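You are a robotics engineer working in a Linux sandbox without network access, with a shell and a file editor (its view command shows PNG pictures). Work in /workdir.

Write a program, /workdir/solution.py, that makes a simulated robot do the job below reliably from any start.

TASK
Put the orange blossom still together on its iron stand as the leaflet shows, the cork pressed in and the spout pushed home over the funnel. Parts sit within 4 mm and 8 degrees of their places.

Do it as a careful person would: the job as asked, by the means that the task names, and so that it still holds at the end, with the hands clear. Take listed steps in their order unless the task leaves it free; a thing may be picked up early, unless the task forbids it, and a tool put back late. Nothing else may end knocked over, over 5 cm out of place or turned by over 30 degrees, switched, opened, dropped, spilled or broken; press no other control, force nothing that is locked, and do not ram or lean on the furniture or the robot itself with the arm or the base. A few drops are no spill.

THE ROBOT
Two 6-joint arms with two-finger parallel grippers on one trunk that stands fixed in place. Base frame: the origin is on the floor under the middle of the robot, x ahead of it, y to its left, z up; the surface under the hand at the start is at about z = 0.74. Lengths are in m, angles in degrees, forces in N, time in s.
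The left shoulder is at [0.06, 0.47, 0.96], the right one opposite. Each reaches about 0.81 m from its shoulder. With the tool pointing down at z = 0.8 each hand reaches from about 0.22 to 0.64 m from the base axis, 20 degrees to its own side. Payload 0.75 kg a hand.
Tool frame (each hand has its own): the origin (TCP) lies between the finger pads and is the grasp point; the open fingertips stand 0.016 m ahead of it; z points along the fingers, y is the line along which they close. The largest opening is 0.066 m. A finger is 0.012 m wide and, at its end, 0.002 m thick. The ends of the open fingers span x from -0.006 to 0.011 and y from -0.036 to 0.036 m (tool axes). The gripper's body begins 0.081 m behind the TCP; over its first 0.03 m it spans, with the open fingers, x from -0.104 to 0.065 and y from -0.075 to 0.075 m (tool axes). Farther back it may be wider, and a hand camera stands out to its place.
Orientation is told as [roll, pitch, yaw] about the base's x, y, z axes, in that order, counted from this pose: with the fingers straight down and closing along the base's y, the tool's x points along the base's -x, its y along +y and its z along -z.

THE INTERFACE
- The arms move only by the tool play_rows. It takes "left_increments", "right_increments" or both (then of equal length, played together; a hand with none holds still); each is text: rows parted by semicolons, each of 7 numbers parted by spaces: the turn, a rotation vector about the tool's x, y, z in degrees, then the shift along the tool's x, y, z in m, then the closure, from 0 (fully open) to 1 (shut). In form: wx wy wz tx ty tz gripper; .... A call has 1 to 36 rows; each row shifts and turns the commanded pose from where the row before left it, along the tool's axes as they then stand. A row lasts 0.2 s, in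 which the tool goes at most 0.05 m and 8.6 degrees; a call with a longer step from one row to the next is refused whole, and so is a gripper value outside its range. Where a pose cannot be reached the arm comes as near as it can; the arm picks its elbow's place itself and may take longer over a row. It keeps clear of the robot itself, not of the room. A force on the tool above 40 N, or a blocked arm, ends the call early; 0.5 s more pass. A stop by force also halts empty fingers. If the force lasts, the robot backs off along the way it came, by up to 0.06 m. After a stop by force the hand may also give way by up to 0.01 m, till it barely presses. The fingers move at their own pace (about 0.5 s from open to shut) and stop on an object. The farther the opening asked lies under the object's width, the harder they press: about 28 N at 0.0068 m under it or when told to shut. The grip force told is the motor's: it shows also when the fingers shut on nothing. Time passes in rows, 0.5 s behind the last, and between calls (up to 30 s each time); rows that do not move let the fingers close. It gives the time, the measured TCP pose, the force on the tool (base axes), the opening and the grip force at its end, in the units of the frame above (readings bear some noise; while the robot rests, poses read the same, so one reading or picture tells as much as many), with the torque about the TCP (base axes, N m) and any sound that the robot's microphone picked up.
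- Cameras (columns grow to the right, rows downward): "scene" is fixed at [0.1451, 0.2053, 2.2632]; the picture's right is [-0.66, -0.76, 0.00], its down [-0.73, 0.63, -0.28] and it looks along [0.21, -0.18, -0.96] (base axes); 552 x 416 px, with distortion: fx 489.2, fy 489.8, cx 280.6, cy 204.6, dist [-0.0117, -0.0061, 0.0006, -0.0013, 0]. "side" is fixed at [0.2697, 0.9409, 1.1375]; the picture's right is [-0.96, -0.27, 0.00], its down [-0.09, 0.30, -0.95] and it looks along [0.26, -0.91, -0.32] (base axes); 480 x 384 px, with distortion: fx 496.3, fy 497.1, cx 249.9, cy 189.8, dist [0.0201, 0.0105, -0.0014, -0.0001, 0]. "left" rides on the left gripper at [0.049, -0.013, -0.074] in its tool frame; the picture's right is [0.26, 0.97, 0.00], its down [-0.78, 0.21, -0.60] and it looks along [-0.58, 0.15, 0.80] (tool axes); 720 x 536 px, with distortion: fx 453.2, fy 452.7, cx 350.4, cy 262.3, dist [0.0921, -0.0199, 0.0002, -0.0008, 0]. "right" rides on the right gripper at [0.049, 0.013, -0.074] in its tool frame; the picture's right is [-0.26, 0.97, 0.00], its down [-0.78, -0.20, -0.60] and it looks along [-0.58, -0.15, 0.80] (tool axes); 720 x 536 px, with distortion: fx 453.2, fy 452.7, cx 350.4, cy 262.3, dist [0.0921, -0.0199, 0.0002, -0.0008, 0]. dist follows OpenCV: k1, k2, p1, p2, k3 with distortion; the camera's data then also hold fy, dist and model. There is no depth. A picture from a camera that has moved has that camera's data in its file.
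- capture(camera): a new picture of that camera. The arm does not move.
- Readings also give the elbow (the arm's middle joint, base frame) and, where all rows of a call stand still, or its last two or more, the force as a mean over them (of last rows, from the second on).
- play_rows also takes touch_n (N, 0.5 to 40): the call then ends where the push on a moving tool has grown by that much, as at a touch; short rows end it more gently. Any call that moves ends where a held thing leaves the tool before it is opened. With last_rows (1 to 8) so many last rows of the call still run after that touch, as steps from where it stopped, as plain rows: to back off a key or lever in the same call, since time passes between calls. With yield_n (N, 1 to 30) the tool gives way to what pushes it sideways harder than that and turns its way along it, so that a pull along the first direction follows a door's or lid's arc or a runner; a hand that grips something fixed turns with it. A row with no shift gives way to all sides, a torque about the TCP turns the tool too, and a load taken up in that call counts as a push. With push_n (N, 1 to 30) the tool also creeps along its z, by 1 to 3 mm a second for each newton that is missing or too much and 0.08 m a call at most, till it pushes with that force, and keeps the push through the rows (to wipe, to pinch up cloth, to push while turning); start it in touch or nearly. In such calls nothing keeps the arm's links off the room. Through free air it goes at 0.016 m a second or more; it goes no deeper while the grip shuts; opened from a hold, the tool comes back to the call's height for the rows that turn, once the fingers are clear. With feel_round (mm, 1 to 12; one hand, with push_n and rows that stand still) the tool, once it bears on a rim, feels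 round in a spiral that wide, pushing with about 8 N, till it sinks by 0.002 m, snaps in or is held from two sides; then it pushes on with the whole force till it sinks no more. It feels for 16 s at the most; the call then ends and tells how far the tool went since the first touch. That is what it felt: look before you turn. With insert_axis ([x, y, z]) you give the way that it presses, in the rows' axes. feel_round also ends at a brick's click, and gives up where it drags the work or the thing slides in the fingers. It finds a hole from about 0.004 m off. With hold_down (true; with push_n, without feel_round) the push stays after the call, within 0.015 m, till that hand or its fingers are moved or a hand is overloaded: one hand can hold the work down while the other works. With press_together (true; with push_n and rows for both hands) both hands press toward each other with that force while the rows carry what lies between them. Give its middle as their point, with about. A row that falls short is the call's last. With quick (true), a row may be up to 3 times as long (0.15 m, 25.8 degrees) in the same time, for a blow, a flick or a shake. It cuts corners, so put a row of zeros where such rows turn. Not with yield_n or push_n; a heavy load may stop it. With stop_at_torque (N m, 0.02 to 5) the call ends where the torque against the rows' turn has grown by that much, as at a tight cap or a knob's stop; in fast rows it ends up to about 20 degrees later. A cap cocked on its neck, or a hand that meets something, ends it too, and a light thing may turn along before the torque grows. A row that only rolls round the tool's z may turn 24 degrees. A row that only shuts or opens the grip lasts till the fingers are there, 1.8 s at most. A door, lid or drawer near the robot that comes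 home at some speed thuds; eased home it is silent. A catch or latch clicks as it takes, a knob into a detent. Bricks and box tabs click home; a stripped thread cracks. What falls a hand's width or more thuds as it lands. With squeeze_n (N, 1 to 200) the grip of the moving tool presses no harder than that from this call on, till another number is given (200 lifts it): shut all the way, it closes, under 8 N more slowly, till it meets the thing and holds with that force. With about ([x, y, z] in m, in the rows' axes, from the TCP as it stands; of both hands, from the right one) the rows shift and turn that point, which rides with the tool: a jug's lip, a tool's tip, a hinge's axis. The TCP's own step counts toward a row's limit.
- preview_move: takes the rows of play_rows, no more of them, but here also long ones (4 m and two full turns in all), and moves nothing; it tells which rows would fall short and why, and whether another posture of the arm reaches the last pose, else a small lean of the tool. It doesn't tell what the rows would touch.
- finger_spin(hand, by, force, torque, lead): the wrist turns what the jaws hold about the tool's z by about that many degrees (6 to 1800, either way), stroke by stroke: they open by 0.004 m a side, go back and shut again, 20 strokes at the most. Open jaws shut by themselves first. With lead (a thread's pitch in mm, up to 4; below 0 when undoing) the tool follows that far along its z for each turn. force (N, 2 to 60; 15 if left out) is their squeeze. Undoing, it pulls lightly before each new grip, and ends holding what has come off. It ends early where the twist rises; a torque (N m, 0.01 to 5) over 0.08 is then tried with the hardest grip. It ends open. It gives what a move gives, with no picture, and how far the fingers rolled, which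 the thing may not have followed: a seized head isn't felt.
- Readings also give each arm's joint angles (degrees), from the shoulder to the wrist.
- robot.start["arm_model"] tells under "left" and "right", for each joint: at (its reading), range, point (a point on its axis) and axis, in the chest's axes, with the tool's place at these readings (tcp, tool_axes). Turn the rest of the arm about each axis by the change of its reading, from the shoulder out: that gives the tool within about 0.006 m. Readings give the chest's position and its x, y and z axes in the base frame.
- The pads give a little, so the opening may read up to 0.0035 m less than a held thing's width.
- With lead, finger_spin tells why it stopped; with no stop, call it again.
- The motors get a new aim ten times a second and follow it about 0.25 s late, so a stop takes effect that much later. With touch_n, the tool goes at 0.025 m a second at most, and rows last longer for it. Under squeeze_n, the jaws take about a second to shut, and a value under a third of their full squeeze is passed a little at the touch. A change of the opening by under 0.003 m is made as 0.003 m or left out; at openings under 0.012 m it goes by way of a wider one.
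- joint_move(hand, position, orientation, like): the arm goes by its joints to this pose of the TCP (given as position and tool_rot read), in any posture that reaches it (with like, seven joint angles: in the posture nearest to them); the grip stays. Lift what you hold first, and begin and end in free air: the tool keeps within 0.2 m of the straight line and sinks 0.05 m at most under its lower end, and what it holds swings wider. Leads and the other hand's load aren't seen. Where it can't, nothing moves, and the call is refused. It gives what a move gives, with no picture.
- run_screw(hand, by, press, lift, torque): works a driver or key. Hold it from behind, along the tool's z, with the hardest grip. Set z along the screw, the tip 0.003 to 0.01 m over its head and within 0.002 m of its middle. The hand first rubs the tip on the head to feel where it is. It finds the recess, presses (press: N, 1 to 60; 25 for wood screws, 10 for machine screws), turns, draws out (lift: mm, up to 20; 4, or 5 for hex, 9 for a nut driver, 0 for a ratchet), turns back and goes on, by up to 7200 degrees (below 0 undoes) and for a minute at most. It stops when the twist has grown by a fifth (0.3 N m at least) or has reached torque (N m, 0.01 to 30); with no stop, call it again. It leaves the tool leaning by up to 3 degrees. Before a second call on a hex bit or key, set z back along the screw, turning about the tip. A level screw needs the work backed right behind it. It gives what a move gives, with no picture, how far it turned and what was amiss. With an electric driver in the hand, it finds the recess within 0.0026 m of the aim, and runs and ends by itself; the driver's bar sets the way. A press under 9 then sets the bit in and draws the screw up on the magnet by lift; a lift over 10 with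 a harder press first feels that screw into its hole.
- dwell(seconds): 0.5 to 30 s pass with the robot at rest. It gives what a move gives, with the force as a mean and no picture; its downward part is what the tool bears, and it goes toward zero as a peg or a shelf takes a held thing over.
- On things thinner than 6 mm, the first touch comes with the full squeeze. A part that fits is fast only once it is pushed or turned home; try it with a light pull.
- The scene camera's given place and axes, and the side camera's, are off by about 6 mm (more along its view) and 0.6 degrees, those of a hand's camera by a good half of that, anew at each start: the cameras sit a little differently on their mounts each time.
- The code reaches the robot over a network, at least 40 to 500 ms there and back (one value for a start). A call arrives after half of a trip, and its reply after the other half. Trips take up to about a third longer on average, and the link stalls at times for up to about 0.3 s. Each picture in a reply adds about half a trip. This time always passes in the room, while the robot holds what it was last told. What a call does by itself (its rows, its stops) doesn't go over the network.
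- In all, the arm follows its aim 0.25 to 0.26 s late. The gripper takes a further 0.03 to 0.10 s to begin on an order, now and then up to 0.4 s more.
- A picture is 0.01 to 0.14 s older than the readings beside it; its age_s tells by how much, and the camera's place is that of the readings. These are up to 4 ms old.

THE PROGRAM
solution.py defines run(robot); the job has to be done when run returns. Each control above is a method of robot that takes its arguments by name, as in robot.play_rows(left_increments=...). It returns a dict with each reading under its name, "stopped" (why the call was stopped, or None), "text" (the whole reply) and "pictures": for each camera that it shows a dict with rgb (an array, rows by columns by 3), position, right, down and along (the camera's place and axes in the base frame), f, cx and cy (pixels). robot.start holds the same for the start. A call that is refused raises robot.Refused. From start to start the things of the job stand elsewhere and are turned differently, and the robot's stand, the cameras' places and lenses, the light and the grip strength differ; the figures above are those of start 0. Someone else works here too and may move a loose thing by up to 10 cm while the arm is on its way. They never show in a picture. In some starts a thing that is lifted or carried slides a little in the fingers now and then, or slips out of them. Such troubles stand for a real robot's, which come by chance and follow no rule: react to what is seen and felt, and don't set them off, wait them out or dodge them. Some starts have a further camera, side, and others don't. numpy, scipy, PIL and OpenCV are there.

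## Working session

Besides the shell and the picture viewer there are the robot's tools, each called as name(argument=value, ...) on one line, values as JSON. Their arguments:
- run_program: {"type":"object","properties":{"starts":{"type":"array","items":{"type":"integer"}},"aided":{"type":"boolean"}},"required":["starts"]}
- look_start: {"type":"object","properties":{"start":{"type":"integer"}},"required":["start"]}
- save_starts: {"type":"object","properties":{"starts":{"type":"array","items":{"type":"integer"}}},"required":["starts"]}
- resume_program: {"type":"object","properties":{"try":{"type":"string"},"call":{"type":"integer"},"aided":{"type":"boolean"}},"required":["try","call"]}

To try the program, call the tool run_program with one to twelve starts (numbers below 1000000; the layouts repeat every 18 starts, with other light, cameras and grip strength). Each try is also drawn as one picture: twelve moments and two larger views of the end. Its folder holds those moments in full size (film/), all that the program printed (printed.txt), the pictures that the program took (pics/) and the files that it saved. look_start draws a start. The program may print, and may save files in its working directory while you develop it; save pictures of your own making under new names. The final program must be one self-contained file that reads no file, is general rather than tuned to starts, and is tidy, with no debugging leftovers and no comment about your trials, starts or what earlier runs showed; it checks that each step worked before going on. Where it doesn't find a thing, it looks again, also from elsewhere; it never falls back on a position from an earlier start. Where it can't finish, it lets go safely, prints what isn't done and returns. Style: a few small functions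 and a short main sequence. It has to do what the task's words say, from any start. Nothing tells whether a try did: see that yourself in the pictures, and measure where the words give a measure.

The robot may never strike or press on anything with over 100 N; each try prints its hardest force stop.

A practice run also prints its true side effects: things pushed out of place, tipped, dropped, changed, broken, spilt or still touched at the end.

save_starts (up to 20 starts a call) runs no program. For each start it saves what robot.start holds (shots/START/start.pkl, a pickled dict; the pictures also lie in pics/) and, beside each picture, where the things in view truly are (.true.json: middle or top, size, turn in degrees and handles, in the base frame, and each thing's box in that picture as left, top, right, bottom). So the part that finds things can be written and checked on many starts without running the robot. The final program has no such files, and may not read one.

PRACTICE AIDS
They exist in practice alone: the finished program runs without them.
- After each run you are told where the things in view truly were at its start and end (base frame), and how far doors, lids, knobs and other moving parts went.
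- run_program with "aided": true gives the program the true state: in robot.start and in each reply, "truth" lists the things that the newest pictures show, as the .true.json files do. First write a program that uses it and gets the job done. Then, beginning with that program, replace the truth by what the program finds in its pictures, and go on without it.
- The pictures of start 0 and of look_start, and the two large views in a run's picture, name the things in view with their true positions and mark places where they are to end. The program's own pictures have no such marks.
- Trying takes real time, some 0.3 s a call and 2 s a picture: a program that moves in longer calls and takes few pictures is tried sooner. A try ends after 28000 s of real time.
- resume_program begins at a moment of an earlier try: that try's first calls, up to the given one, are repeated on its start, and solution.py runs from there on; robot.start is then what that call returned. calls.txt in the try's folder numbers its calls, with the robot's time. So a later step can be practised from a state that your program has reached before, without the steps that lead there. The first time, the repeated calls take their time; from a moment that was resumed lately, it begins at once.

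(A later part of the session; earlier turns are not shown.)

```bash
cd /workdir; cat dev/hook.py dev/x6.py dev/fake.py dev/t37.py dev/t47.py build.py; cat dev/lg.sh dev/mo.py dev/tr.py
```

```text
import pickle,time,base64,zlib,traceback
np.set_printoptions(precision=1,suppress=True,linewidth=200,sign=' ')
class Dev:
    limit=1300; calls=0; pics=0; t0=time.time(); truth={}; clock=0; f=open('log.txt','w'); tape=[]; force={}; errs={}
def log(*a):
    print('%3d %4.0f'%(Dev.calls,Dev.clock),*a,file=Dev.f,flush=True)
class Rec:
    def __init__(s,r): s.r=r; s.start=r.start; s.Refused=r.Refused
    def __getattr__(s,n):
        def f(**k):
            d=getattr(s.r,n)(**k); Dev.calls+=1; Dev.clock=d.get('clock',Dev.clock)
            if 'truth' in d and n=='capture': Dev.truth={TRUE_NAMES[t['name']]:t for t in (d['truth']['things'] if isinstance(d['truth'],dict) else d['truth']) if t['name'] in TRUE_NAMES}
            for h in('left','right'):
                if h+'_contact_force' in d: Dev.force[h]=np.array(d[h+'_contact_force'])
            for key in d:
                if 'sound' in key or 'heard' in key: log('SOUND',key,d[key])
            if d.get('stopped'): log('STOP',d['stopped'])
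            Dev.last=d; Dev.tape.append(('reply',Dev.calls,n,k,{a:v for a,v in d.items() if a not in('pictures','text','truth')}))
            if Dev.calls>Dev.limit: raise SystemError('call limit')
            return d
        return f
def snapshot(b):
    T=b.doubt.things
    return dict(P=b.doubt.P.astype('f8'),things=[(T.index(t.parent) if t.parent else None,t.local) for t in T],lost={k:p.lost for k,p in b.parts.items()},
        arms=[dict(aim=a.aim,sag=a.sag,bare_sag=a.bare_sag,slack=a.slack,opening=a.opening,gap=a.gap,held=a.held and a.held.name,read=a.joints.read) for a in b.arms],
        top=getattr(b,'top',None),surveyed=b.surveyed,calls=Dev.calls,pics=Dev.pics)
def revive(b,s):
    while len(b.doubt.things)<len(s['things']): Thing(b.doubt)
    T=b.doubt.things; b.doubt.P=s['P'].copy()
    for t,(p,l) in zip(T,s['things']): t.parent,t.local=(None if p is None else T[p]),l
    for k,v in s['lost'].items(): b.parts[k].lost=v
    for a,d in zip(b.arms,s['arms']):
        d=dict(d); a.joints.read=d.pop('read'); h=d.pop('held'); a.held=h and b.parts[h]; a.__dict__.update(d)
    b.top=s['top']; b.surveyed=s['surveyed']; Dev.calls=s['calls']; Dev.pics=s['pics']
def mark(b,name):
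    pickle.dump(snapshot(b),open('snap_%04d.pkl'%Dev.calls,'wb')); log('=====',name); name in('end','inspect') and pickle.dump(Dev.tape,open('tape.pkl','wb'))
def _hook(b,arm,view,scores,shown,lost):
    Dev.pics+=1; sc=b.scenery(arm)
    im=overlay(view,sc[:-1],sc); nm=lambda t:getattr(t,'name','f')
    txt=' '.join('%s %.2f'%(nm(t)[:5],s) for t,s in scores.items())+''.join(' +'+p.name for p in lost if not p.lost)
    label(im,'%d %s '%(Dev.calls,arm.name[0])+txt); cv2.imwrite('o%04d.jpg'%Dev.calls,im,[1,85])
    extra=''
    if any(p.lost for p in lost): extra+=' LOST '+','.join(p.name for p in lost if p.lost)
    Dev.errs.update({k:1000*(b.parts[k].middle()-apply(b.parts[k].at,b.parts[k].shape.middle)+apply(b.parts[k].at,np.array(CENTRES[k])/1000)-t['centre']) for k,t in Dev.truth.items() if not b.parts[k].lost})
    p=getattr(Dev,'part',None)
    if p is not None and p.name in Dev.truth and not p.lost:
        t=Dev.truth[p.name]; extra+=' | err %s tilt %.1f/%.1f'%(Dev.errs[p.name],angle(p.at[:3,2],UP),t['tilt'])
        if p.name in('cooler','spout','stand'): extra+=' yaw %.1f/%.1f'%(heading(p.at[:3,0]),t['yaw'])
        s=p.kind.support
        if s in Dev.errs and norm((p.middle()-b.parts[s].middle())[:2])<0.16:
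            extra+=' rel %s'%(Dev.errs[p.name]-Dev.errs[s])
    if p is not None and p.kind.support and not p.lost:
        o=p.middle()-apply(b.parts[p.kind.support].at@p.kind.seat,p.shape.middle)
        if norm(o)<0.1: extra+=' off %s'%(1000*o)
    for a in b.arms:
        if a.held is not None: c=change(PAD,a.pad.local); extra+=' pad %s'%np.r_[c[:3]*1000,np.degrees(c[3:])]
    log('look',arm.name[0],txt+extra)
    pic=Dev.last['pictures'][arm.name]; cam=pose(pic['position'],np.c_[pic['right'],pic['down'],pic['along']])
    Dev.tape.append(('look',Dev.calls,arm.name,view.lens.at,{k:p.at for k,p in b.parts.items() if not p.lost},[f.at for a in b.arms for f in a.fingers],sc[-1].balls,
        {k:v for k,v in pic.items() if k!='rgb'},cam,links(arm.side,arm.joints.read)[6],{nm(t):s for t,s in scores.items()},Dev.truth,[a.held and a.held.name for a in b.arms]))
    cv2.imwrite('r%04d.png'%Dev.calls,pic['rgb'][:,:,::-1])
Bench.hook=_hook
def _wrap(cls,name,after=None,before=None):
    f=getattr(cls,name) if cls else globals()[name]
    def g(*a,**k):
        if before: before(*a,**k)
        r=f(*a,**k)
        if after: after(r,*a,**k)
        return r
    if cls: setattr(cls,name,g)
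    else: globals()[name]=g
def _followed(r,b,paths,**k):
  for arm,path in paths.items():
    want=b.arms and arm.joints.parent.at@links(arm.side,path[-1])[6]@arm.tool.local; c=change(want,arm.tool.at)
    log('  go',arm.name[0],len(path),'at',np.round(arm.tool.at[:3,3]*1000).astype(int),'miss',c[:3]*1000,'%.1fd'%np.degrees(norm(c[3:])),'sag',arm.sag,'F',arm.force,'gap %.1f'%(arm.gap*1000))
_wrap(Bench,'follow',_followed)
def _played(r,b,paths,**k):
    for a,p in paths.items(): Dev.tape.append(('play',Dev.calls,a.name,joints_for(a.side,a.aim),a.joints.read.copy(),np.array(p)-a.joints.local,a.held and a.held.name,Dev.force[a.name],Dev.clock))
_wrap(Bench,'play',_played)
_wrap(Bench,'grip',lambda r,b,arm,*a,**k:log('grip',arm.name[0],'gap %.1f'%(arm.gap*1000),'force',Dev.last[arm.name+'_gripper_force']))
def _carry(b,part,leg):
    Dev.part=part
    if leg.arm is None: return log('LEG none')
    T=part.at@leg.grip; E=(leg.support.at if leg.support else UPRIGHT)@leg.local@leg.grip
    log('LEG',part.name,leg.arm.name,'ease %.2f'%leg.ease,'to',leg.support.name if leg.support else leg.local[:2,3]*1000,'tilt %.0f az %.0f -> tilt %.0f az %.0f'%(angle(T[:3,2],-UP),heading(T[:3,2]),angle(E[:3,2],-UP),heading(E[:3,2])))
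_wrap(None,'carry',None,_carry)
for _n in('take','set_down','let_go','inspect','recover'): _wrap(None,_n,None,lambda b,*a,_n=_n,**k:mark(b,_n))
for _n in('press','brace','press_cork'): _wrap(None,_n,None,lambda b,*a,_n=_n,**k:mark(b,_n))
for _n in('run','lower','rise'): _wrap(Seating,_n,None,lambda s,*a,_n=_n,**k:mark(s.bench,'seat.'+_n))
_wrap(Seating,'look',lambda r,s,*a:log('offset %.1f %.1f turned %.1f'%(*(1000*np.array(s.offset())),misfit(s.part,s.target(0))[2])))
def _part(b,p,*a): Dev.part=p
_wrap(None,'inspect',None,_part)
def _sat(r,b,p):
    if p.parent: log('SITS',p.name,r,'%.1f %.1f %.1f'%tuple(np.array(misfit(p,b.parts[p.kind.support].at@p.kind.seat))*(1000,1000,1)))
_wrap(None,'sits',_sat)
def _pull(b,arm,grip,track):
    Dev.part=b.parts['stand']; log('LEG pull',arm.name,*['%s %.0f'%(1000*t[:2,3],heading(t[:3,0])) for t in track[[0,-1]]])
_wrap(None,'pull',None,_pull)
def begin(robot):
    r=Rec(robot); b=Bench(r)
    if 'SNAP' in globals(): revive(b,pickle.loads(zlib.decompress(base64.b64decode(SNAP[min(SNAP,key=lambda t:abs(t-robot.start['clock']))]))))
    return b
def run(robot):
    b=begin(robot)
    try:
        if b.top is None: get_ready(b)
        if b.parts['boiler'].parent is None: persist(b,b.parts['stand'],shift_stand)
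        for name in ORDER:
            Dev.part=b.parts[name]; persist(b,b.parts[name],fit)
        for a in b.arms: b.park(a)
        print('done')
    except Exception: log(traceback.format_exc()); print(traceback.format_exc()[-300:])
    mark(b,'end')
class Fake:
    """kinematic stand-in for the robot"""
    class Refused(Exception): pass
    def __init__(s,n):
        s.start=pickle.load(open(f'/workdir/shots/{n}/start.pkl','rb')); s.T={h:read_pose(s.start,h) for h in('left','right')}; s.g={'left':0,'right':0}; s.calls=0; s.rows=0
        s.truth={TRUE_NAMES[t['name']]:t for f in glob.glob(f'/workdir/shots/{n}/pics/*.true.json') for t in json.load(open(f))['things'] if t['name'] in TRUE_NAMES}
    def play_rows(s,**k):
        s.calls+=1
        for h in s.T:
            for r in k.get(h+'_increments','').split(';'):
                if r.strip():
                    v=np.array(r.split(),float); assert norm(v[:3])<=8.6 and norm(v[3:6])<=.05 and 0<=v[6]<=1,v
                    s.T[h]=s.T[h]@pose(v[3:6],Rotation.from_rotvec(v[:3],degrees=True).as_matrix()); s.g[h]=v[6]; s.rows+=1
        d={'stopped':None}
        for h,T in s.T.items():
            d[h+'_position']=T[:3,3]; d[h+'_tool_rot']=Rotation.from_matrix(T[:3,:3]@np.diag([-1.,1,-1])).as_euler('xyz',degrees=True); d[h+'_finger_gap']=0.066*(1-s.g[h]); d[h+'_contact_force']=[0,0,0]; d[h+'_gripper_force']=0
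        return d
def known(n):
    r=Fake(n); b=Bench(r); b.surveyed=True
    for k,t in r.truth.items(): p=b.parts[k]; p.put(None,true_pose(k,t),spread(1,1)); p.lost=False
    c=np.vstack([p.skin() for p in b.parts.values()]); b.top=free_top(r.start['pictures']['scene'],c)
    return b
exec(open('/workdir/dev/base.py').read()); exec(open('/workdir/dev/fake.py').read())
os.makedirs('/tmp/fk%s'%sys.argv[1],exist_ok=True); os.chdir('/tmp/fk%s'%sys.argv[1])
exec(open('/workdir/dev/hook.py').read())
def look(s,arm):
    for p in s.parts.values(): p.lost=False
    return list(s.parts.values())
Bench.look=look; Arm.holds=lambda s:s.held is not None
_ho=Arm.hold
def hold(s,part,grip): _ho(s,part,inv(part.at)@s.tool.at)
Arm.hold=hold
def learn(s,moved): s.sag=np.zeros(6)
Arm.learn=learn; PLAY[:]=1e-6
for n in map(int,sys.argv[1:]):
    b=known(n); b.robot=Rec(b.robot); t0=time.time(); Dev.calls=0
    try:
        persist(b,b.parts['stand'],shift_stand)
        for name in ORDER: persist(b,b.parts[name],fit)
        for a in b.arms: b.park(a)
    except Exception: print(traceback.format_exc()[-250:])
    print(n,'calls',Dev.calls,'rows',b.robot.r.rows,'%.0fs'%(time.time()-t0),flush=True)
exec(open('/workdir/dev/base.py').read()); exec(open('/workdir/dev/fake.py').read())
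np.set_printoptions(precision=1,suppress=True,linewidth=200)
def moment(q):
    s=np.radians(q[...,1]); f=np.radians(q[...,1]+q[...,2]); 
    e=0.3*np.sin(s)+0.06*np.cos(s); 
    h=np.cos(np.radians(q[...,4]))*np.sin(f)+np.sin(np.radians(q[...,4]))*np.cos(np.radians(q[...,3]))*np.cos(f)
    w=e+0.3*np.sin(f)
    return 9.81*(0.8*(0.22*np.sin(s)+0.02*np.cos(s))+0.41*(e+0.11*np.sin(f))+0.29*(e+0.25*np.sin(f))+0.115*(w+0.047*h)+0.7*(w+0.11*h))
if __name__=='__main__':
  for n in range(18):
    b=known(n); out=[]
    for name in('cooler','boiler','pan'):
        p=b.parts[name]; pl=Planner(b,p); arm=max(b.arms,key=lambda a:pl.taking[a].max()); T=p.at@p.kind.grips; m=moment(arm.solve(T)); tilt=np.round(np.degrees(np.arccos(-T[:,2,2])))
        r=norm((p.middle()-shoulder(arm.side))[:2]); ok=pl.taking[arm]>0.5
        out.append('%s %s r %.2f '%(name,arm.name[0],r)+' '.join('%4.1f'%m[ok&(tilt==t)].min(initial=99) for t in STEEP))
    print(n,' | '.join(out))
  for f in sorted(glob.glob('runs/018_*/tape.pkl')):
    T=[t for t in pickle.load(open(f,'rb')) if t[0]=='play']; last={}
    for t in T:
        if t[6] in('cooler',) and t[2] in last and abs(t[4][1]-last[t[2]][1])>0.3: print(f[9:16],t[1],'own %.1f'%moment(t[4]),'d %.1f'%(t[4][1]-last[t[2]][1]),'lag',t[3]-t[4],'F',t[7])
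        last[t[2]]=t[4]
import sys,glob,base64,zlib,os
src=''.join(open(f).read() for f in sorted(glob.glob('/workdir/src/*.py'))); snaps={}
for extra in sys.argv[1:]:
    if extra.endswith('.pkl'):
        call=int(extra[-8:-4]); t=[float(l.split()[1]) for l in open(os.path.dirname(extra)+'/calls.txt') if l.split()[0]==str(call)][0]
        snaps[t]=base64.b64encode(zlib.compress(open(extra,'rb').read())).decode()
    else: src+='\n\n'+open('/workdir/dev/'+extra+'.py').read()
if snaps: src+='\nSNAP=%r\n'%snaps
open('/workdir/solution.py','w').write(src)
#!/bin/bash
# lg.sh run from to : log lines between two call numbers
awk -v a=$2 -v b=$3 '$1+0>=a && $1+0<=b && $1 ~ /^[0-9]+$/' runs/$1/log.txt | sed -E 's/sag \[[^]]*\] //; s/\[ +/[/g; s/ +/ /g' | cut -c1-${4:-230}
import sys,cv2,os,numpy as np
run,sc=sys.argv[1],float(sys.argv[2])
fs=['/workdir/runs/%s/%s'%(run,('r%04d.png'%int(c[1:]) if c[0]=='r' else 'o%04d.jpg'%int(c))) for c in sys.argv[3:]]
print('missing',[f[-9:] for f in fs if not os.path.exists(f)])
ims=[cv2.resize(cv2.imread(f),None,fx=sc,fy=sc,interpolation=cv2.INTER_AREA) for f in fs if os.path.exists(f)]
cols=min(len(ims),2 if sc>0.7 else 3 if sc>0.5 else 4)
ims+=[0*ims[0]]*(-len(ims)%cols)
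cv2.imwrite('/workdir/v/m.png',np.vstack([np.hstack(ims[i:i+cols]) for i in range(0,len(ims),cols)]))
import sys,pickle,numpy as np
run,a,b=sys.argv[1],int(sys.argv[2]),int(sys.argv[3]); names=sys.argv[4:]
last=None
for t in pickle.load(open(f'/workdir/runs/{run}/tape.pkl','rb')):
    if t[0]=='look' and a<=t[1]<=b:
        s=' | '.join('%s %s y%s t%s'%(k[:4],' '.join('%.1f'%(1000*v) for v in t[11][k]['centre']),t[11][k]['yaw'],t[11][k]['tilt']) for k in names if k in t[11])
        if s!=last: print(t[1],s)
        last=s
```

```bash
cd /workdir; cat dev/base.py dev/draw.py dev/replay.py dev/x7.py dev/x8.py; ls runs; ls runs/018_start13 | head -5; cat dev/t48.py; cat truth.py | head -30
```

```text
import glob,pickle,json,time,os,sys
exec(''.join(open(f).read() for f in sorted(glob.glob('/workdir/src/*.py'))))
exec(open('/workdir/dev/draw.py').read())
TRUE_NAMES={'iron stand':'stand','copper boiler':'boiler','blossom pan':'pan','sieve disc':'sieve','cork ring':'ring','copper cooler':'cooler','copper lid':'lid','blossom water bottle':'bottle','tin funnel':'funnel','spout pipe':'spout','cork stopper':'cork','stopper block':'cork block','funnel block':'funnel block'}
CENTRES={'stand':(0,0,8.4),'boiler':(0,0,50),'pan':(0,0,36.5),'sieve':(0,0,15.5),'ring':(0,0,5),'cooler':(5,0,52.5),'lid':(0,0,25),'bottle':(0,0,52),'funnel':(0,0,23),'spout':(43,0,-10),'cork':(0,0,13.5),'cork block':(0,0,9),'funnel block':(0,0,11)}
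def true_pose(name,t):
    c=np.array(t['centre']); Y=turn(2,t['yaw'])
    R=Y@turn(0,90) if name=='spout' else turn(0,180) if name=='cork' else turn(2,180)@turn(1,62) if t['tilt']>30 else Y
    return pose(c)@R@inv(mm(*CENTRES[name]))
def overlay(view,things,others,scale=1,rot=True):
    im=np.clip(255*(view.rgb/255)**0.75,0,255).astype(np.uint8)[:,:,::-1].copy()
    if scale!=1: im=cv2.resize(im,None,fx=scale,fy=scale,interpolation=cv2.INTER_CUBIC)
    for t in things:
        try: e=Edges(view,t,others,6/scale)
        except Exception: continue
        if not e.length: continue
        tr=e.pulls(*e.search(3),1.2)[1]
        for p,g in zip(e.pixels()[0],tr):
            cv2.circle(im,tuple(np.round(((p+.5)*scale-.5)*16).astype(int)),14,(0,255,0) if g>0.4 else (255,0,255),-1,cv2.LINE_AA,4)
    return im[::-1,::-1].copy() if rot else im
def label(im,t,row=0):
    cv2.putText(im,t,(3,14+15*row),0,0.45,(0,0,0),3); cv2.putText(im,t,(3,14+15*row),0,0.45,(0,255,255),1); return im
def sheet(fn,ims,cols):
    H=max(i.shape[0] for i in ims); W=max(i.shape[1] for i in ims)
    ims=[cv2.copyMakeBorder(i,0,H-i.shape[0],0,W-i.shape[1],0) for i in ims]
    while len(ims)%cols: ims.append(np.zeros_like(ims[0]))
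    cv2.imwrite(fn,np.vstack([np.hstack(ims[r:r+cols]) for r in range(0,len(ims),cols)]))
# replays recorded looks from a snapshot:  b,view,arm = replay(run,snap,call)
import re
def snapshot_bench(run,snap):
    n=int(run.split('start')[1]); 
    class R: start=pickle.load(open('/workdir/shots/0/start.pkl','rb'))
    b=Bench(R); s=pickle.load(open('/workdir/runs/%s/snap_%04d.pkl'%(run,snap),'rb'))
    while len(b.doubt.things)<len(s['things']): Thing(b.doubt)
    T=b.doubt.things; b.doubt.P=s['P'].copy()
    for t,(p,l) in zip(T,s['things']): t.parent,t.local=(None if p is None else T[p]),l
    for k,v in s['lost'].items(): b.parts[k].lost=v
    for a,d in zip(b.arms,s['arms']):
        d=dict(d); a.joints.read=d.pop('read'); h=d.pop('held'); a.held=h and b.parts[h]; a.__dict__.update(d)
    b.top=s['top']; b.surveyed=s['surveyed']; return b
def replay(run,snap,upto,each=None):
    b=snapshot_bench(run,snap); tape=pickle.load(open('/workdir/runs/%s/tape.pkl'%run,'rb')); gaps={}
    for l in open('/workdir/runs/%s/log.txt'%run):
        m=re.match(r'\s*(\d+)\s+\d+\s+(go|grip) (\w).*gap (\S+)',l)
        if m: gaps[int(m[1]),m[3]]=float(m[4])/1000
    for t in tape:
        if not snap<t[1]<=upto: continue
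        arm=b.arms[t[2]=='right']
        if t[0]=='play':
            T=links(arm.side,t[4])[6]; n=arm.name
            arm.read({n+'_position':T[:3,3],n+'_tool_rot':Rotation.from_matrix(T[:3,:3]@np.diag([-1.,1,-1])).as_euler('xyz',degrees=True),n+'_finger_gap':gaps.get((t[1],n[0]),arm.gap),n+'_contact_force':t[7]})
        else:
            pic=dict(t[7],rgb=cv2.imread('/workdir/runs/%s/r%04d.png'%(run,t[1]))[:,:,::-1])
            b.robot.capture=lambda camera,pic=pic:{'pictures':{camera:pic}}; b.truth=t[11]
            if t[1]==upto: return b,View(pic,arm.lens),arm
            if each: each(b,arm,t[1])
            else: b.look(arm)
def tell(b,arm):
    b.robot.capture(camera=arm.name)
    log('TRUE',' | '.join('%s %s y%s t%s'%(k[:4],np.array(Dev.truth[k]['centre'])*1000,Dev.truth[k]['yaw'],Dev.truth[k]['tilt']) for k in (Dev.part.name,'cooler','pan','boiler','stand') if k in Dev.truth))
def run(robot):
    b=begin(robot); L,R=b.arms
    try:
        if L.held:
            Dev.part=L.held; settle(b.parts['cooler'])
            ok=push_spout(b,L); log('snapped',ok); tell(b,R)
            let_go(b,L,b.parts['cooler']); settle(b.parts['cooler']); b.look(L); b.look(R); sits(b,Dev.part); tell(b,L)
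        else:
            Dev.part=c=b.parts['cork']; settle(c); ok=press_cork(b,c); log('snapped',ok); tell(b,R)
        print(ok)
    except Exception: log(traceback.format_exc()); print(traceback.format_exc()[-300:])
    mark(b,'end')
def tell(b,arm):
    b.robot.capture(camera=arm.name)
    log('TRUE',' | '.join('%s %s y%s t%s'%(k[:4],np.array(Dev.truth[k]['centre'])*1000,Dev.truth[k]['yaw'],Dev.truth[k]['tilt']) for k in (Dev.part.name,'cooler') if k in Dev.truth))
def run(robot):
    b=begin(robot); L,R=b.arms; c=b.parts['cooler']
    try:
        Dev.part=L.held; settle(c); brace(b,R,c); way=-c.at[:3,0]
        st={a:a.tool.at for a in (L,R)}; mid=c.at[:3,3].copy()
        def step(T,bias,wig=np.zeros(6)):
            w=T[:3,:3]@way; s={a:T@st[a] for a in st}
            gone={a:(a.tool.at-s[a])[:3,3]@w for a in s}; dr=np.mean(list(gone.values()))
            b.move({a:nudged(shifted(s[a],w*(gone[a]-dr+(bias if a is L else -bias))),wig*(a is L)) for a in s},0.005)
            return min(abs(a.force@w) for a in s),max(abs(a.force@w) for a in s)
        for i in range(14):
            if step(UPRIGHT,0.004)[0]>16: break
        for i in range(10):
            ph=i*2.4; step(UPRIGHT,0.0005,np.r_[0.0025*np.cos(ph),0,0.0025*np.sin(ph),0.03*np.sin(2*ph),0,0.03*np.cos(2*ph)])
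        log('wiggled',b.snapped); tell(b,L)
        for z in(8,16,24,30): step(mm(0,0,z),0.001)
        tell(b,L)
        for k in range(1,9): T=pose(mid)@mm(-20*k,0,30)@turn(2,1.4*k)@pose(-mid); step(T,0.001)
        tell(b,L)
        for i in range(16):
            if step(T,0.004)[1]>34 or b.snapped: break
        tell(b,L)
        for i in range(10):
            ph=i*2.4; step(T,0.0007,np.r_[0.0025*np.cos(ph),0,0.0025*np.sin(ph),0.03*np.sin(2*ph),0,0.03*np.cos(2*ph)])
        log('wiggled',b.snapped); tell(b,L)
        print(b.snapped)
    except Exception: log(traceback.format_exc()[-300:]); print(traceback.format_exc()[-200:]); tell(b,L)
    mark(b,'end')
002_start1
003_start8
004_start8
005_start8
006_start8
007_start26
007_start8
008_start10
008_start14
008_start5
008_start9
009_start13
009_start6
010_start1
010_start4
011_start1
012_start18
012_start19
012_start20
012_start21
012_start22
012_start23
012_start24
012_start25
012_start26
013_start27
013_start28
013_start29
013_start30
013_start31
013_start32
013_start33
013_start34
013_start35
014_start17
015_start13
015_start17
016_start17
017_start17
018_start11
018_start13
018_start15
018_start3
018_start7
018_start8
019_start13
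020_start13
021_start13
022_start13
calls.txt
film
film.png
log.txt
o0005.jpg
exec(open('/workdir/dev/base.py').read()); exec(open('/workdir/dev/fake.py').read())
def plan_view(b,title,S=330):
    im=np.full((int(0.62*S),int(1.5*S),3),255,'u1'); px=lambda p:np.int32(np.c_[(0.75-p[:,1])*S,(0.84-p[:,0])*S])
    lo,hi=b.top; cv2.polylines(im,[px(np.array([lo,(lo[0],hi[1]),hi,(hi[0],lo[1])]))],True,(200,200,200))
    for k,p in b.parts.items():
        s=p.skin()[:,:2]; cv2.polylines(im,[px(s[ConvexHull(s).vertices])],True,(0,0,200) if k=='cooler' else (0,0,0))
        cv2.putText(im,k[:3] if ' ' not in k else 'B',tuple(map(int,px(p.middle()[None])[0]+(-10,3))),0,0.35,(160,0,0))
    cv2.circle(im,tuple(map(int,px(np.array([[0.47,0]]))[0])),int(0.07*S),(0,180,0)); cv2.circle(im,tuple(map(int,px(np.array([[0.06,-0.47]]))[0])),int(0.61*S),(200,200,255))
    cv2.putText(im,title,(3,14),0,0.5,(0,0,0)); return im
if __name__=='__main__':
    ims=[plan_view(known(n),str(n)) for n in range(18)]
    cv2.imwrite('v/m.png',np.vstack([np.hstack(ims[i:i+3]) for i in range(0,18,3)]))
import json,glob
def truth(i):
    T={}
    for f in sorted(glob.glob(f'shots/{i}/pics/*.true.json')):
        for t in json.load(open(f))['things']:
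            T.setdefault(t['name'],t)
    return T
if __name__=='__main__':
    A=[truth(i) for i in range(18)]
    names=[]
    for a in A:
        for n in a:
            if n not in names: names.append(n)
    for n in names:
        print(n)
        for i,a in enumerate(A):
            if n in a:
                t=a[n]; print('  ',i,t['centre'],t['size'],t['yaw'],t['tilt'],t['foot_top_z'],{k:v for k,v in t.items() if k not in('name','centre','size','yaw','tilt','foot_top_z','box','handles')}, t.get('handles','') if 'cooler' in n else '')
```

View /workdir/start0/pics/000_scene.png

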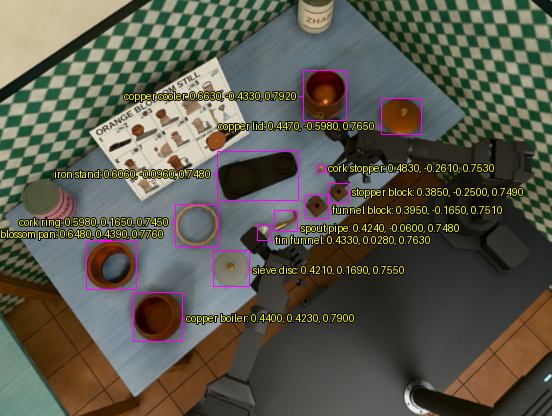

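```bash
cd /workdir; grep -h "SITS" runs/018_*/log.txt runs/02*/log.txt runs/019*/log.txt | awk '{print $4,$5,$6,$7,$8}' | sort | awk '{printf "%s %s %s %s %s | ",$1,$2,$3,$4,$5} END{print ""}'; echo; grep -h "Trying" runs/018_*/log.txt | sed 's/^ *[0-9]* *[0-9]* //' | sort | uniq -c; grep -n "LEG\|=====" runs/018_start13/log.txt | grep "LEG" | cut -c1-140; bash dev/lg.sh 018_start13 590 665 150 | grep "look\|offset\|=====" | head -50
```

```text
boiler True 0.5 -0.0 0.0 | boiler True 0.7 0.0 0.0 | boiler True 1.0 -0.0 0.0 | boiler True 1.2 0.0 0.0 | boiler True 1.3 0.0 0.0 | bottle True 0.7 0.0 0.0 | bottle True 0.9 0.0 0.0 | cooler True 0.7 -0.0 0.5 | cooler True 2.4 0.0 0.1 | cork False 3.7 1.1 2.4 | cork False 3.7 1.1 2.4 | cork False 3.7 1.1 2.4 | cork False 3.7 1.1 2.4 | cork False 3.7 1.1 2.5 | cork False 3.7 1.1 2.5 | cork False 3.7 1.1 2.5 | cork True 0.4 -0.0 0.0 | cork True 0.5 0.0 0.0 | cork True 2.6 0.0 0.0 | funnel True 0.8 0.0 0.0 | funnel True 2.8 0.0 0.0 | lid True 0.1 -0.0 0.0 | lid True 1.0 0.0 0.0 | pan True 0.7 0.0 0.0 | pan True 2.2 -0.0 0.0 | pan True 3.0 0.0 0.0 | pan True 3.4 0.0 0.0 | ring True 0.8 0.0 0.0 | ring True 0.9 0.0 0.0 | ring True 1.3 0.0 0.0 | ring True 1.6 0.0 0.0 | sieve True 0.6 0.0 0.0 | sieve True 1.3 0.0 0.0 | sieve True 2.0 -0.0 0.0 | sieve True 2.1 -0.0 0.0 | spout False 2.5 -7.0 5.9 | spout False 2.5 -7.0 5.9 | spout False 2.5 -7.0 5.9 | spout False 4.0 -1.0 4.3 | 

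      1 Trying again: a pose is out of the left arm's reach.
      1 Trying again: the arm stopped (left hand out of reach, approached as far as the arm can).
      1 Trying again: the arm stopped (right hand out of reach, approached as far as the arm can).
      2 Trying again: the arm stopped (stopped in row 4 (right hand): the arm was blocked; the commanded pose is now the measured one).
      1 Trying again: the arm stopped (stopped in row 7 (left hand): the held thing left the tool; the commanded pose is now the measured one).
      9 Trying again: the boiler can't be found.
      5 Trying again: the cork isn't where it was.
      4 Trying again: the fingers missed the boiler.
      6 Trying again: the lid isn't where it was.
      6 Trying again: the pan doesn't show in the hand.
     10 Trying again: the spout can't be found.
      1 Trying again: the spout doesn't show in the hand.
      1 Trying again: the stand isn't where it was.
23: 22   73 LEG funnel left ease 1.00 to [ 387.   208.4] tilt 29 az -92 -> tilt 30 az 90
51: 47  132 LEG cork right ease 1.00 to [ 522.  -181.6] tilt 31 az 68 -> tilt 30 az 100
73: 66  163 LEG pull left [ 565.4   97.3] 76 [ 501.2   64.1] 81
104: 93  211 LEG boiler left ease 0.95 to stand tilt 20 az 48 -> tilt 20 az -61
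149:130  290 LEG pan left ease 1.00 to boiler tilt 20 az 0 -> tilt 20 az -31
190:165  354 LEG pan left ease 1.00 to boiler tilt 20 az -94 -> tilt 20 az 28
231:202  431 LEG pan left ease 1.00 to boiler tilt 20 az 96 -> tilt 20 az -111
282:245  515 LEG sieve left ease 0.84 to pan tilt 25 az 93 -> tilt 25 az -31
341:293  602 LEG ring left ease 1.00 to pan tilt 20 az -128 -> tilt 20 az -121
387:329  664 LEG cooler right ease 0.77 to pan tilt 30 az 108 -> tilt 30 az 69
436:368  738 LEG cork right ease 0.71 to cooler tilt 52 az 99 -> tilt 128 az 89
502:415  816 LEG cork right ease 1.00 to cooler tilt 31 az 55 -> tilt 30 az 109
512:422  847 LEG cork right ease 1.00 to cooler tilt 31 az 55 -> tilt 30 az 108
521:427  858 LEG cork right ease 1.00 to cooler tilt 31 az 55 -> tilt 30 az 108
530:432  867 LEG cork right ease 1.00 to cooler tilt 31 az 55 -> tilt 30 az 108
539:437  877 LEG cork right ease 1.00 to cooler tilt 31 az 55 -> tilt 30 az 108
548:442  887 LEG cork right ease 1.00 to cooler tilt 31 az 55 -> tilt 30 az 108
612:488  967 LEG lid right ease 1.00 to cooler tilt 40 az 92 -> tilt 40 az 79
627:500  996 LEG lid right ease 1.00 to cooler tilt 40 az 90 -> tilt 40 az 69
692:552 1079 LEG bottle left ease 0.64 to stand tilt 60 az -46 -> tilt 60 az -51
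739:592 1183 LEG funnel left ease 1.00 to bottle tilt 9 az 86 -> tilt 10 az -81
785:629 1257 LEG spout left ease 1.00 to cooler tilt 3 az 81 -> tilt 90 az -11
950:741 1466 LEG spout left ease 1.00 to cooler tilt 72 az -61 -> tilt 69 az -65
958:747 1491 LEG spout left ease 1.00 to cooler tilt 72 az -61 -> tilt 69 az -65
592 1183 look l stand 0.70 pan 0.73 spout 0.85 boile 0.76 funne 0.88 bottl 0.80 cork 0.89 +funnel | err [1.5 4.5 0.6] tilt 0.9/0.0 rel [-1. -0.1 1.5]
592 1183 ===== take
594 1188 look l stand 0.67 spout 0.85 funne 0.86 funne 0.77 | err [1.8 4.9 1.4] tilt 0.6/0.0 rel [-0.6 0.3 2.4]
596 1190 look l spout 0.85 stand 0.81 funne 0.83 | err [1.8 5. 1.5] tilt 0.4/0.0 rel [-0.5 0.3 2.4]
601 1196 look l stand 0.71 funne 0.76 spout 0.81 funne 0.88 | err [2. 5.2 1.5] tilt 0.3/0.0 rel [-0.3 0.6 2.4] pad [-1.3 -0.2 0. 0.2 0.3 0.3]
601 1196 ===== seat.run
605 1219 look r coole 0.71 f 0.56 pan 0.40 funne 0.57 f 0.60 bottl 0.80 stand 0.83 | err [0.3 3.4 0.8] tilt 2.4/1.0 rel [-2.3 -1. 1.5] off [-2.5 -0.8 
606 1219 look l funne 0.70 bottl 0.88 stand 0.72 spout 0.87 | err [2.7 3.2 1.2] tilt 1.4/1.0 rel [-0.5 -1. 1.9] off [-0.6 -0.8 40.6] pad [-1.4 -0.2 0.
606 1219 offset 40.6 1.3 turned 1.2
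609 1225 look r coole 0.75 pan 0.64 stand 0.75 f 0.64 funne 0.64 bottl 0.76 f 0.88 | err [2.3 3.6 -0.6] tilt 0.8/1.0 rel [-0.8 -0.8 0.2] off [-2. 1.3 
610 1225 look l funne 0.69 bottl 0.89 stand 0.72 spout 0.86 | err [2.6 3.1 0. ] tilt 1.0/1.0 rel [-0.4 -1.3 0.8] off [-1.6 0.8 25.5] pad [-1.6 -0.2 0.
610 1225 offset 25.5 2.1 turned 0.9
612 1227 look r coole 0.73 f 0.72 pan 0.64 stand 0.75 funne 0.65 bottl 0.76 f 0.86 | err [2.4 3.8 0.3] tilt 0.3/0.0 rel [-0.6 -0.6 1.1] off [-0.9 0.4 
613 1227 look l funne 0.69 bottl 0.89 stand 0.72 spout 0.86 | err [2.7 3.3 0.8] tilt 0.0/0.0 rel [-0.4 -0.9 1.7] off [-0.7 0.1 18.4] pad [-1.8 -0.1 0.
613 1227 offset 18.3 0.7 turned 0.3
613 1227 ===== seat.lower
620 1235 look r f 0.57 coole 0.74 pan 0.64 stand 0.73 f 0.04 bottl 0.78 funne 0.64 | err [5.4 3.7 -1.1] tilt 0.7/0.0 rel [2.3 -0.6 0. ] off [1.9 0.4 -
621 1235 look l bottl 0.88 funne 0.72 stand 0.72 spout 0.85 | err [3.9 3.1 -0.4] tilt 0.3/0.0 rel [0.5 -1.1 0.6] off [0. -0. -3.7] pad [-1.9 -0.1 0.4 
621 1235 offset -3.7 0.1 turned 0.3
621 1235 ===== let_go
625 1242 look r coole 0.75 pan 0.65 stand 0.73 f 0.76 funne 0.66 bottl 0.79 f 0.85 | err [1.9 3.7 0.2] tilt 0.7/0.0 rel [-1.4 -0.5 1.4] off [-1.9 0.5 
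626 1242 look l funne 0.82 spout 0.87 bottl 0.89 stand 0.74 | err [3.4 3.5 0.7] tilt 1.1/0.0 rel [-0. -0.5 1.3] off [-0.6 0.6 -3. ]
626 1242 ===== inspect
629 1257 look l stand 0.85 +spout | err [3.5 4.2 -1.5] tilt 89.3/90.0 yaw -110.7/-112.0
629 1257 ===== take
632 1271 look l spout 0.85 funne 0.84 stand 0.69 cork 0.87 | err [3.2 4.6 -1.7] tilt 90.0/90.0 yaw -110.8/-112.0
634 1273 look l spout 0.84 funne 0.88 | err [3.2 4.6 -1.6] tilt 90.2/90.0 yaw -110.8/-112.0
641 1282 look l spout 0.78 funne 0.89 | err [3.2 4.9 -0.6] tilt 90.8/90.0 yaw -110.6/-111.0 pad [-1.2 0.5 -1.7 -1.1 0. -0.1]
641 1282 ===== seat.run
645 1301 look r coole 0.70 pan 0.66 f 0.65 lid 0.59 f 0.40 spout 0.69 funne 0.70 ring 0.85 bottl 0.82 | err [2.3 3.5 1.4] tilt 1.7/1.0 yaw 81.1/79.0 o
646 1301 look l spout 0.78 funne 0.78 | err [3.3 3.3 0.9] tilt 0.6/1.0 yaw 79.4/79.0 off [12.8 67. -2.8] pad [-1.1 0.5 -1.9 -0.5 0.3 -0.2]
646 1301 offset 68.3 3.2 turned 0.8
649 1308 look r pan 0.67 lid 0.67 coole 0.74 f 0.56 boile 0.73 stand 0.73 spout 0.79 ring 0.74 f 0.33 bottl 0.77 funne 0.72 | err [2.3 3.8 -0.1] tilt 
650 1308 look l spout 0.73 funne 0.75 | err [2.3 3.9 0.2] tilt 0.6/1.0 yaw 78.9/78.0 rel [-0.1 0.4 0.2] off [11.2 48.2 2. ] pad [-1. 0.4 -2.2 -0.3 0.1
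650 1308 offset 49.5 2.3 turned 0.6
652 1311 look r lid 0.67 pan 0.66 coole 0.75 f 0.54 stand 0.75 ring 0.72 spout 0.82 f 0.26 funne 0.61 | err [2.4 3.9 -0.8] tilt 0.7/1.0 yaw 78.8/78.0 
653 1311 look l spout 0.77 funne 0.70 | err [2.2 3.9 -0.5] tilt 1.0/1.0 yaw 78.6/78.0 rel [-0.4 0.5 -0.4] off [7. 42.3 -1.5] pad [-1. 0.4 -2. -0.6 0.1
653 1311 offset 42.8 2.2 turned 0.6
655 1313 look r lid 0.67 pan 0.67 coole 0.75 f 0.51 stand 0.75 boile 0.79 ring 0.73 f 0.27 spout 0.80 funne 0.67 | err [2. 3.2 0. ] tilt 0.8/1.0 yaw 7
656 1313 look l spout 0.77 funne 0.72 | err [2. 3.1 0.2] tilt 0.7/1.0 yaw 79.4/79.0 rel [-0.8 -0.3 0.5] off [7.6 40.4 1.4] pad [-1.1 0.4 -2. -0.6 0. -
656 1313 offset 41.1 0.9 turned 0.6
656 1313 ===== seat.lower
665 1324 look r lid 0.69 pan 0.61 coole 0.65 funne 0.33 f 0.58 | err [1.4 2.2 -1.1] tilt 0.5/1.0 yaw 78.8/78.0 rel [-2.3 -2.3 -0.8] off [-1. -1.6 -1.3
```

```bash
cd /workdir; grep -n "lid isn't\|spout can't" runs/018_*/log.txt | cut -c1-90; bash dev/lg.sh 018_start13 412 428 200 | grep -v " go "; echo; bash dev/lg.sh 018_start13 484 503 200 | grep -v " go "
```

```text
runs/018_start11/log.txt:581:468 1050 Trying again: the lid isn't where it was.
runs/018_start11/log.txt:594:477 1071 Trying again: the lid isn't where it was.
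runs/018_start11/log.txt:607:486 1097 Trying again: the lid isn't where it was.
runs/018_start11/log.txt:620:495 1122 Trying again: the lid isn't where it was.
runs/018_start11/log.txt:633:504 1148 Trying again: the lid isn't where it was.
runs/018_start11/log.txt:851:682 1587 Trying again: the spout can't be found.
runs/018_start11/log.txt:880:708 1672 Trying again: the spout can't be found.
runs/018_start11/log.txt:899:724 1713 Trying again: the spout can't be found.
runs/018_start11/log.txt:918:740 1754 Trying again: the spout can't be found.
runs/018_start11/log.txt:937:756 1794 Trying again: the spout can't be found.
runs/018_start11/log.txt:956:772 1834 Trying again: the spout can't be found.
runs/018_start11/log.txt:975:788 1874 Trying again: the spout can't be found.
runs/018_start11/log.txt:994:804 1916 Trying again: the spout can't be found.
runs/018_start11/log.txt:1013:820 1956 Trying again: the spout can't be found.
runs/018_start11/log.txt:1032:836 1997 Trying again: the spout can't be found.
runs/018_start13/log.txt:618:493  979 Trying again: the lid isn't where it was.
412 813 grip r gap 32.6 force 0.1
414 816 look l coole 0.46 pan 0.68 cork 0.80 f 0.88 f 0.89 | err [4.8 4.8 -1.5] tilt 2.5/0.0 rel [1.8 2.4 -3.2] off [0.8 4.3 0.4]
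415 816 look r coole 0.58 pan 0.58 f 0.48 cork 0.68 | err [2.9 6.1 -0. ] tilt 2.5/0.0 rel [0.8 1.9 -2. ] off [-0.1 3.7 1.1]
415 816 SITS cork False 3.7 1.1 2.4
415 816 SITS cork False 3.7 1.1 2.4
415 816 LEG cork right ease 1.00 to cooler tilt 31 az 55 -> tilt 30 az 109
415 816 ===== take
419 842 look r coole 0.73 pan 0.74 cork 0.17 funne 0.75 | err [2.6 6.5 0. ] tilt 2.6/0.0 rel [0.3 2.1 -1.6] off [-0.1 3.7 1.1]
419 842 Trying again: the cork isn't where it was.
419 842 ===== recover
421 845 grip r gap 60.5 force 0.0
422 847 SITS cork False 3.7 1.1 2.4
422 847 LEG cork right ease 1.00 to cooler tilt 31 az 55 -> tilt 30 az 108
422 847 ===== take
424 852 look r coole 0.73 pan 0.80 cork 0.18 funne 0.75 | err [2.5 6.7 0.1] tilt 2.7/0.0 rel [0.3 2.2 -1.5] off [-0.1 3.7 1.1]
424 852 Trying again: the cork isn't where it was.
424 852 ===== recover
426 855 grip r gap 60.5 force 0.1
427 858 SITS cork False 3.7 1.1 2.4
427 858 LEG cork right ease 1.00 to cooler tilt 31 az 55 -> tilt 30 az 108
427 858 ===== take

484 952 look r coole 0.66 f 0.60 pan 0.78 cork 0.82 f 0.82 spout 0.89 | err [2.6 3.7 0. ] tilt 2.5/0.0 rel [-0.2 -0.2 -1.6] off [0.5 0.1 -0.7]
484 952 SITS cork True 0.5 0.0 0.0
484 952 ===== inspect
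488 967 look r bottl 0.79 cork 0.87 spout 0.77 funne 0.88 +lid | err [3.9 2. 0.1] tilt 0.1/0.0
488 967 LEG lid right ease 1.00 to cooler tilt 40 az 92 -> tilt 40 az 79
488 967 ===== take
491 977 look r lid 0.54 | err [4. 2.2 0. ] tilt 0.1/0.0
493 979 look r lid 0.28 LOST lid
493 979 Trying again: the lid isn't where it was.
493 979 ===== recover
495 983 grip r gap 60.1 force 0.0
496 986 ===== inspect
498 993 look r cork 0.87 +lid | err [3.5 2.4 0. ] tilt 0.1/0.0
500 996 look r +lid | err [4. 2.7 -0. ] tilt 0.0/0.0
500 996 LEG lid right ease 1.00 to cooler tilt 40 az 90 -> tilt 40 az 69
500 996 ===== take
502 1002 look r lid 0.82 pan 0.68 coole 0.77 stand 0.85 bottl 0.83 boile 0.50 cork 0.85 f 0.75 funne 0.87 spout 0.83 funne 0.77 f 0.73 | err [3.4 1.5 -0.1] tilt 0.1/0.0
```

```bash
cd /workdir; python3 dev/mo.py 018_start13 0.68 414 415 419 491 493 502; bash dev/lg.sh 018_start11 460 470 200 | grep -v " go "; bash dev/lg.sh 018_start11 640 690 160 | grep -v " go " | head -40
```

```text
missing []
461 1020 look l coole 0.79 f 0.84 cork 0.84 f 0.63 | err [5.6 -8.5 0. ] tilt 1.1/0.0 rel [-0.4 -0.6 -1.6] off [0.8 0.6 0.9]
462 1020 look r coole 0.71 pan 0.66 cork 0.83 | err [4.9 -8.1 0.5] tilt 0.7/0.0 rel [-1.2 -0.6 -1. ] off [-0.1 0.4 1.2]
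462 1020 SITS cork True 0.4 -0.0 0.0
462 1020 ===== inspect
466 1043 look r bottl 0.76 +lid | err [1.6 -10.3 0.1] tilt 0.1/0.0
466 1043 LEG lid right ease 1.00 to cooler tilt 40 az 92 -> tilt 40 az 72
466 1043 ===== take
468 1050 look r lid 0.20 LOST lid
468 1050 Trying again: the lid isn't where it was.
468 1050 ===== recover
470 1054 grip r gap 60.0 force 0.0
640 1482 look l funne 0.81 stand 0.81 spout 0.88 | err [8.9 -6.6 -1.3] tilt 0.6/0.0 rel [-1.4 0.1 -1. ] pad [-0.1 -0.1 0.4 0. 0.6 -1.3]
640 1482 ===== seat.run
643 1500 look r f 0.65 coole 0.63 f 0.61 funne 0.67 boile 0.44 pan 0.57 bottl 0.75 stand 0.74 | err [7.9 -7.1 1.6] tilt 3.5/1.0 rel [-2.7 -0.6 2.1] off [-2.8 -0
644 1500 look l funne 0.83 bottl 0.89 stand 0.84 | err [9.7 -6.9 1.5] tilt 2.1/1.0 rel [-0. 0.3 1.8] off [-0.2 0. 43.5] pad [-0. -0.2 0.6 -1.1 1.2 -0.9]
644 1500 offset 43.5 1.1 turned 2.0
647 1512 look r f 0.82 funne 0.62 stand 0.82 bottl 0.68 f 0.84 | err [7.1 -8.5 2.3] tilt 4.4/1.0 rel [-2.7 -1.2 2.4] off [-3.8 -1.5 29.1] pad [1.1 0.2 1. 1.3 4.
648 1512 look l funne 0.52 bottl 0.43 stand 0.27 | err [8.4 -7.5 1.2] tilt 3.2/1.0 rel [-1.3 0.1 1.6] off [-2.4 -0.2 29.3] pad [0.2 -0.1 0.2 1.3 3.1 -2. ]
648 1512 offset 29.3 3.1 turned 2.9
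650 1516 look r funne 0.39 f 0.79 stand 0.82 bottl 0.69 f 0.82 | err [8.1 -8.9 2.4] tilt 0.4/3.0 rel [-1.7 -1.4 2.8] off [0.1 -1.8 23.5] pad [0.2 -0.1 0.2 1.3 3
651 1516 look l funne 0.84 bottl 0.89 stand 0.82 | err [9.3 -7.6 1.9] tilt 2.6/3.0 rel [-0.3 0. 2.3] off [1.5 -0.4 23. ] pad [0. -0. 0.7 0.4 0.8 -2.2]
651 1516 offset 23.0 2.2 turned 3.0
653 1520 look r f 0.74 funne 0.65 stand 0.83 bottl 0.68 f 0.84 | err [8. -8.1 0.9] tilt 1.5/0.0 rel [-1.6 -0.6 1.3] off [-1.8 -0. 16. ] pad [0.7 0.1 2.5 0.1 -0.
654 1520 look l funne 0.79 bottl 0.89 stand 0.84 | err [8.8 -7.2 1.3] tilt 1.4/0.0 rel [-0.8 0.5 1.6] off [-1. 1. 16.3] pad [-0.2 0. 1.5 0.2 -0.6 -2.3]
654 1520 offset 16.3 1.6 turned 1.8
656 1523 look r f 0.76 funne 0.63 stand 0.82 bottl 0.69 f 0.79 | err [8.9 -7.2 -0.1] tilt 1.2/2.0 rel [-0.6 0.4 0.2] off [0.2 -1.1 18.9] pad [0.3 0. 2.6 0. 0.2 
657 1523 look l funne 0.82 bottl 0.90 stand 0.82 | err [8.5 -6.8 0.5] tilt 1.1/2.0 rel [-1.1 0.6 0.7] off [0.7 -1. 19.4] pad [-0.1 0. 1.6 -0. 0.1 -2.2]
657 1523 offset 19.4 1.4 turned 0.6
657 1523 ===== seat.lower
661 1530 look r f 0.66 funne 0.64 stand 0.83 f 0.71 bottl 0.68 | err [8.1 -8.2 0.8] tilt 0.8/1.0 rel [-1.7 -0.8 1.1] off [-1.8 -1.4 -2.2] pad [0.6 0.2 3.1 -0.3 
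662 1530 look l funne 0.80 bottl 0.90 stand 0.82 | err [9.2 -7.2 1.9] tilt 0.5/1.0 rel [-0.4 0.3 2.2] off [-0.6 -0.3 -2.1] pad [-0. 0.1 1.8 -0.2 0.1 -1.8]
662 1530 offset -2.1 0.7 turned 0.2
662 1530 ===== let_go
664 1536 grip l gap 62.1 force 0.0
666 1539 look r stand 0.83 funne 0.61 f 0.79 bottl 0.67 | err [8. -8.3 0.6] tilt 0.7/0.0 rel [-1.6 -0.9 1. ] off [-1.9 -1.5 -3.3]
667 1539 look l funne 0.87 | err [7.6 -8.5 1. ] tilt 0.7/0.0 rel [-2. -1.1 1.2] off [-2.2 -1.8 -3.1]
667 1539 SITS funnel True 2.8 0.0 0.0
667 1539 ===== inspect
670 1556 look l stand 0.73 pan 0.62 boile 0.58 bottl 0.82 LOST spout
672 1561 look l pan 0.72 stand 0.76 coole 0.80 boile 0.66 funne 0.87 funne 0.78 bottl 0.79 +spout | err [7.7 -6.7 -0.5] tilt 89.9/90.0 yaw 61.4/59.0
674 1566 look l stand 0.73 pan 0.65 boile 0.48 bottl 0.83 funne 0.89 LOST spout
676 1572 look l stand 0.78 pan 0.72 coole 0.81 boile 0.67 funne 0.86 funne 0.78 bottl 0.81 +spout | err [7.1 -6.4 -0.1] tilt 89.2/90.0 yaw 61.6/59.0
678 1577 look l stand 0.73 pan 0.64 boile 0.48 bottl 0.83 LOST spout
680 1582 look l stand 0.79 pan 0.72 coole 0.81 boile 0.67 funne 0.84 funne 0.79 bottl 0.82 +spout | err [7.3 -6.4 -0.4] tilt 89.3/90.0 yaw 61.4/59.0
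682 1587 look l stand 0.73 pan 0.64 boile 0.46 bottl 0.83 LOST spout
682 1587 Trying again: the spout can't be found.
682 1587 ===== recover
682 1587 ===== inspect
684 1594 look l stand 0.74 LOST spout
686 1601 look l LOST spout
688 1608 look l stand 0.86 bottl 0.85 funne 0.77 funne 0.82 +spout | err [7.9 -5.9 -0.6] tilt 89.8/90.0 yaw 61.1/59.0
```

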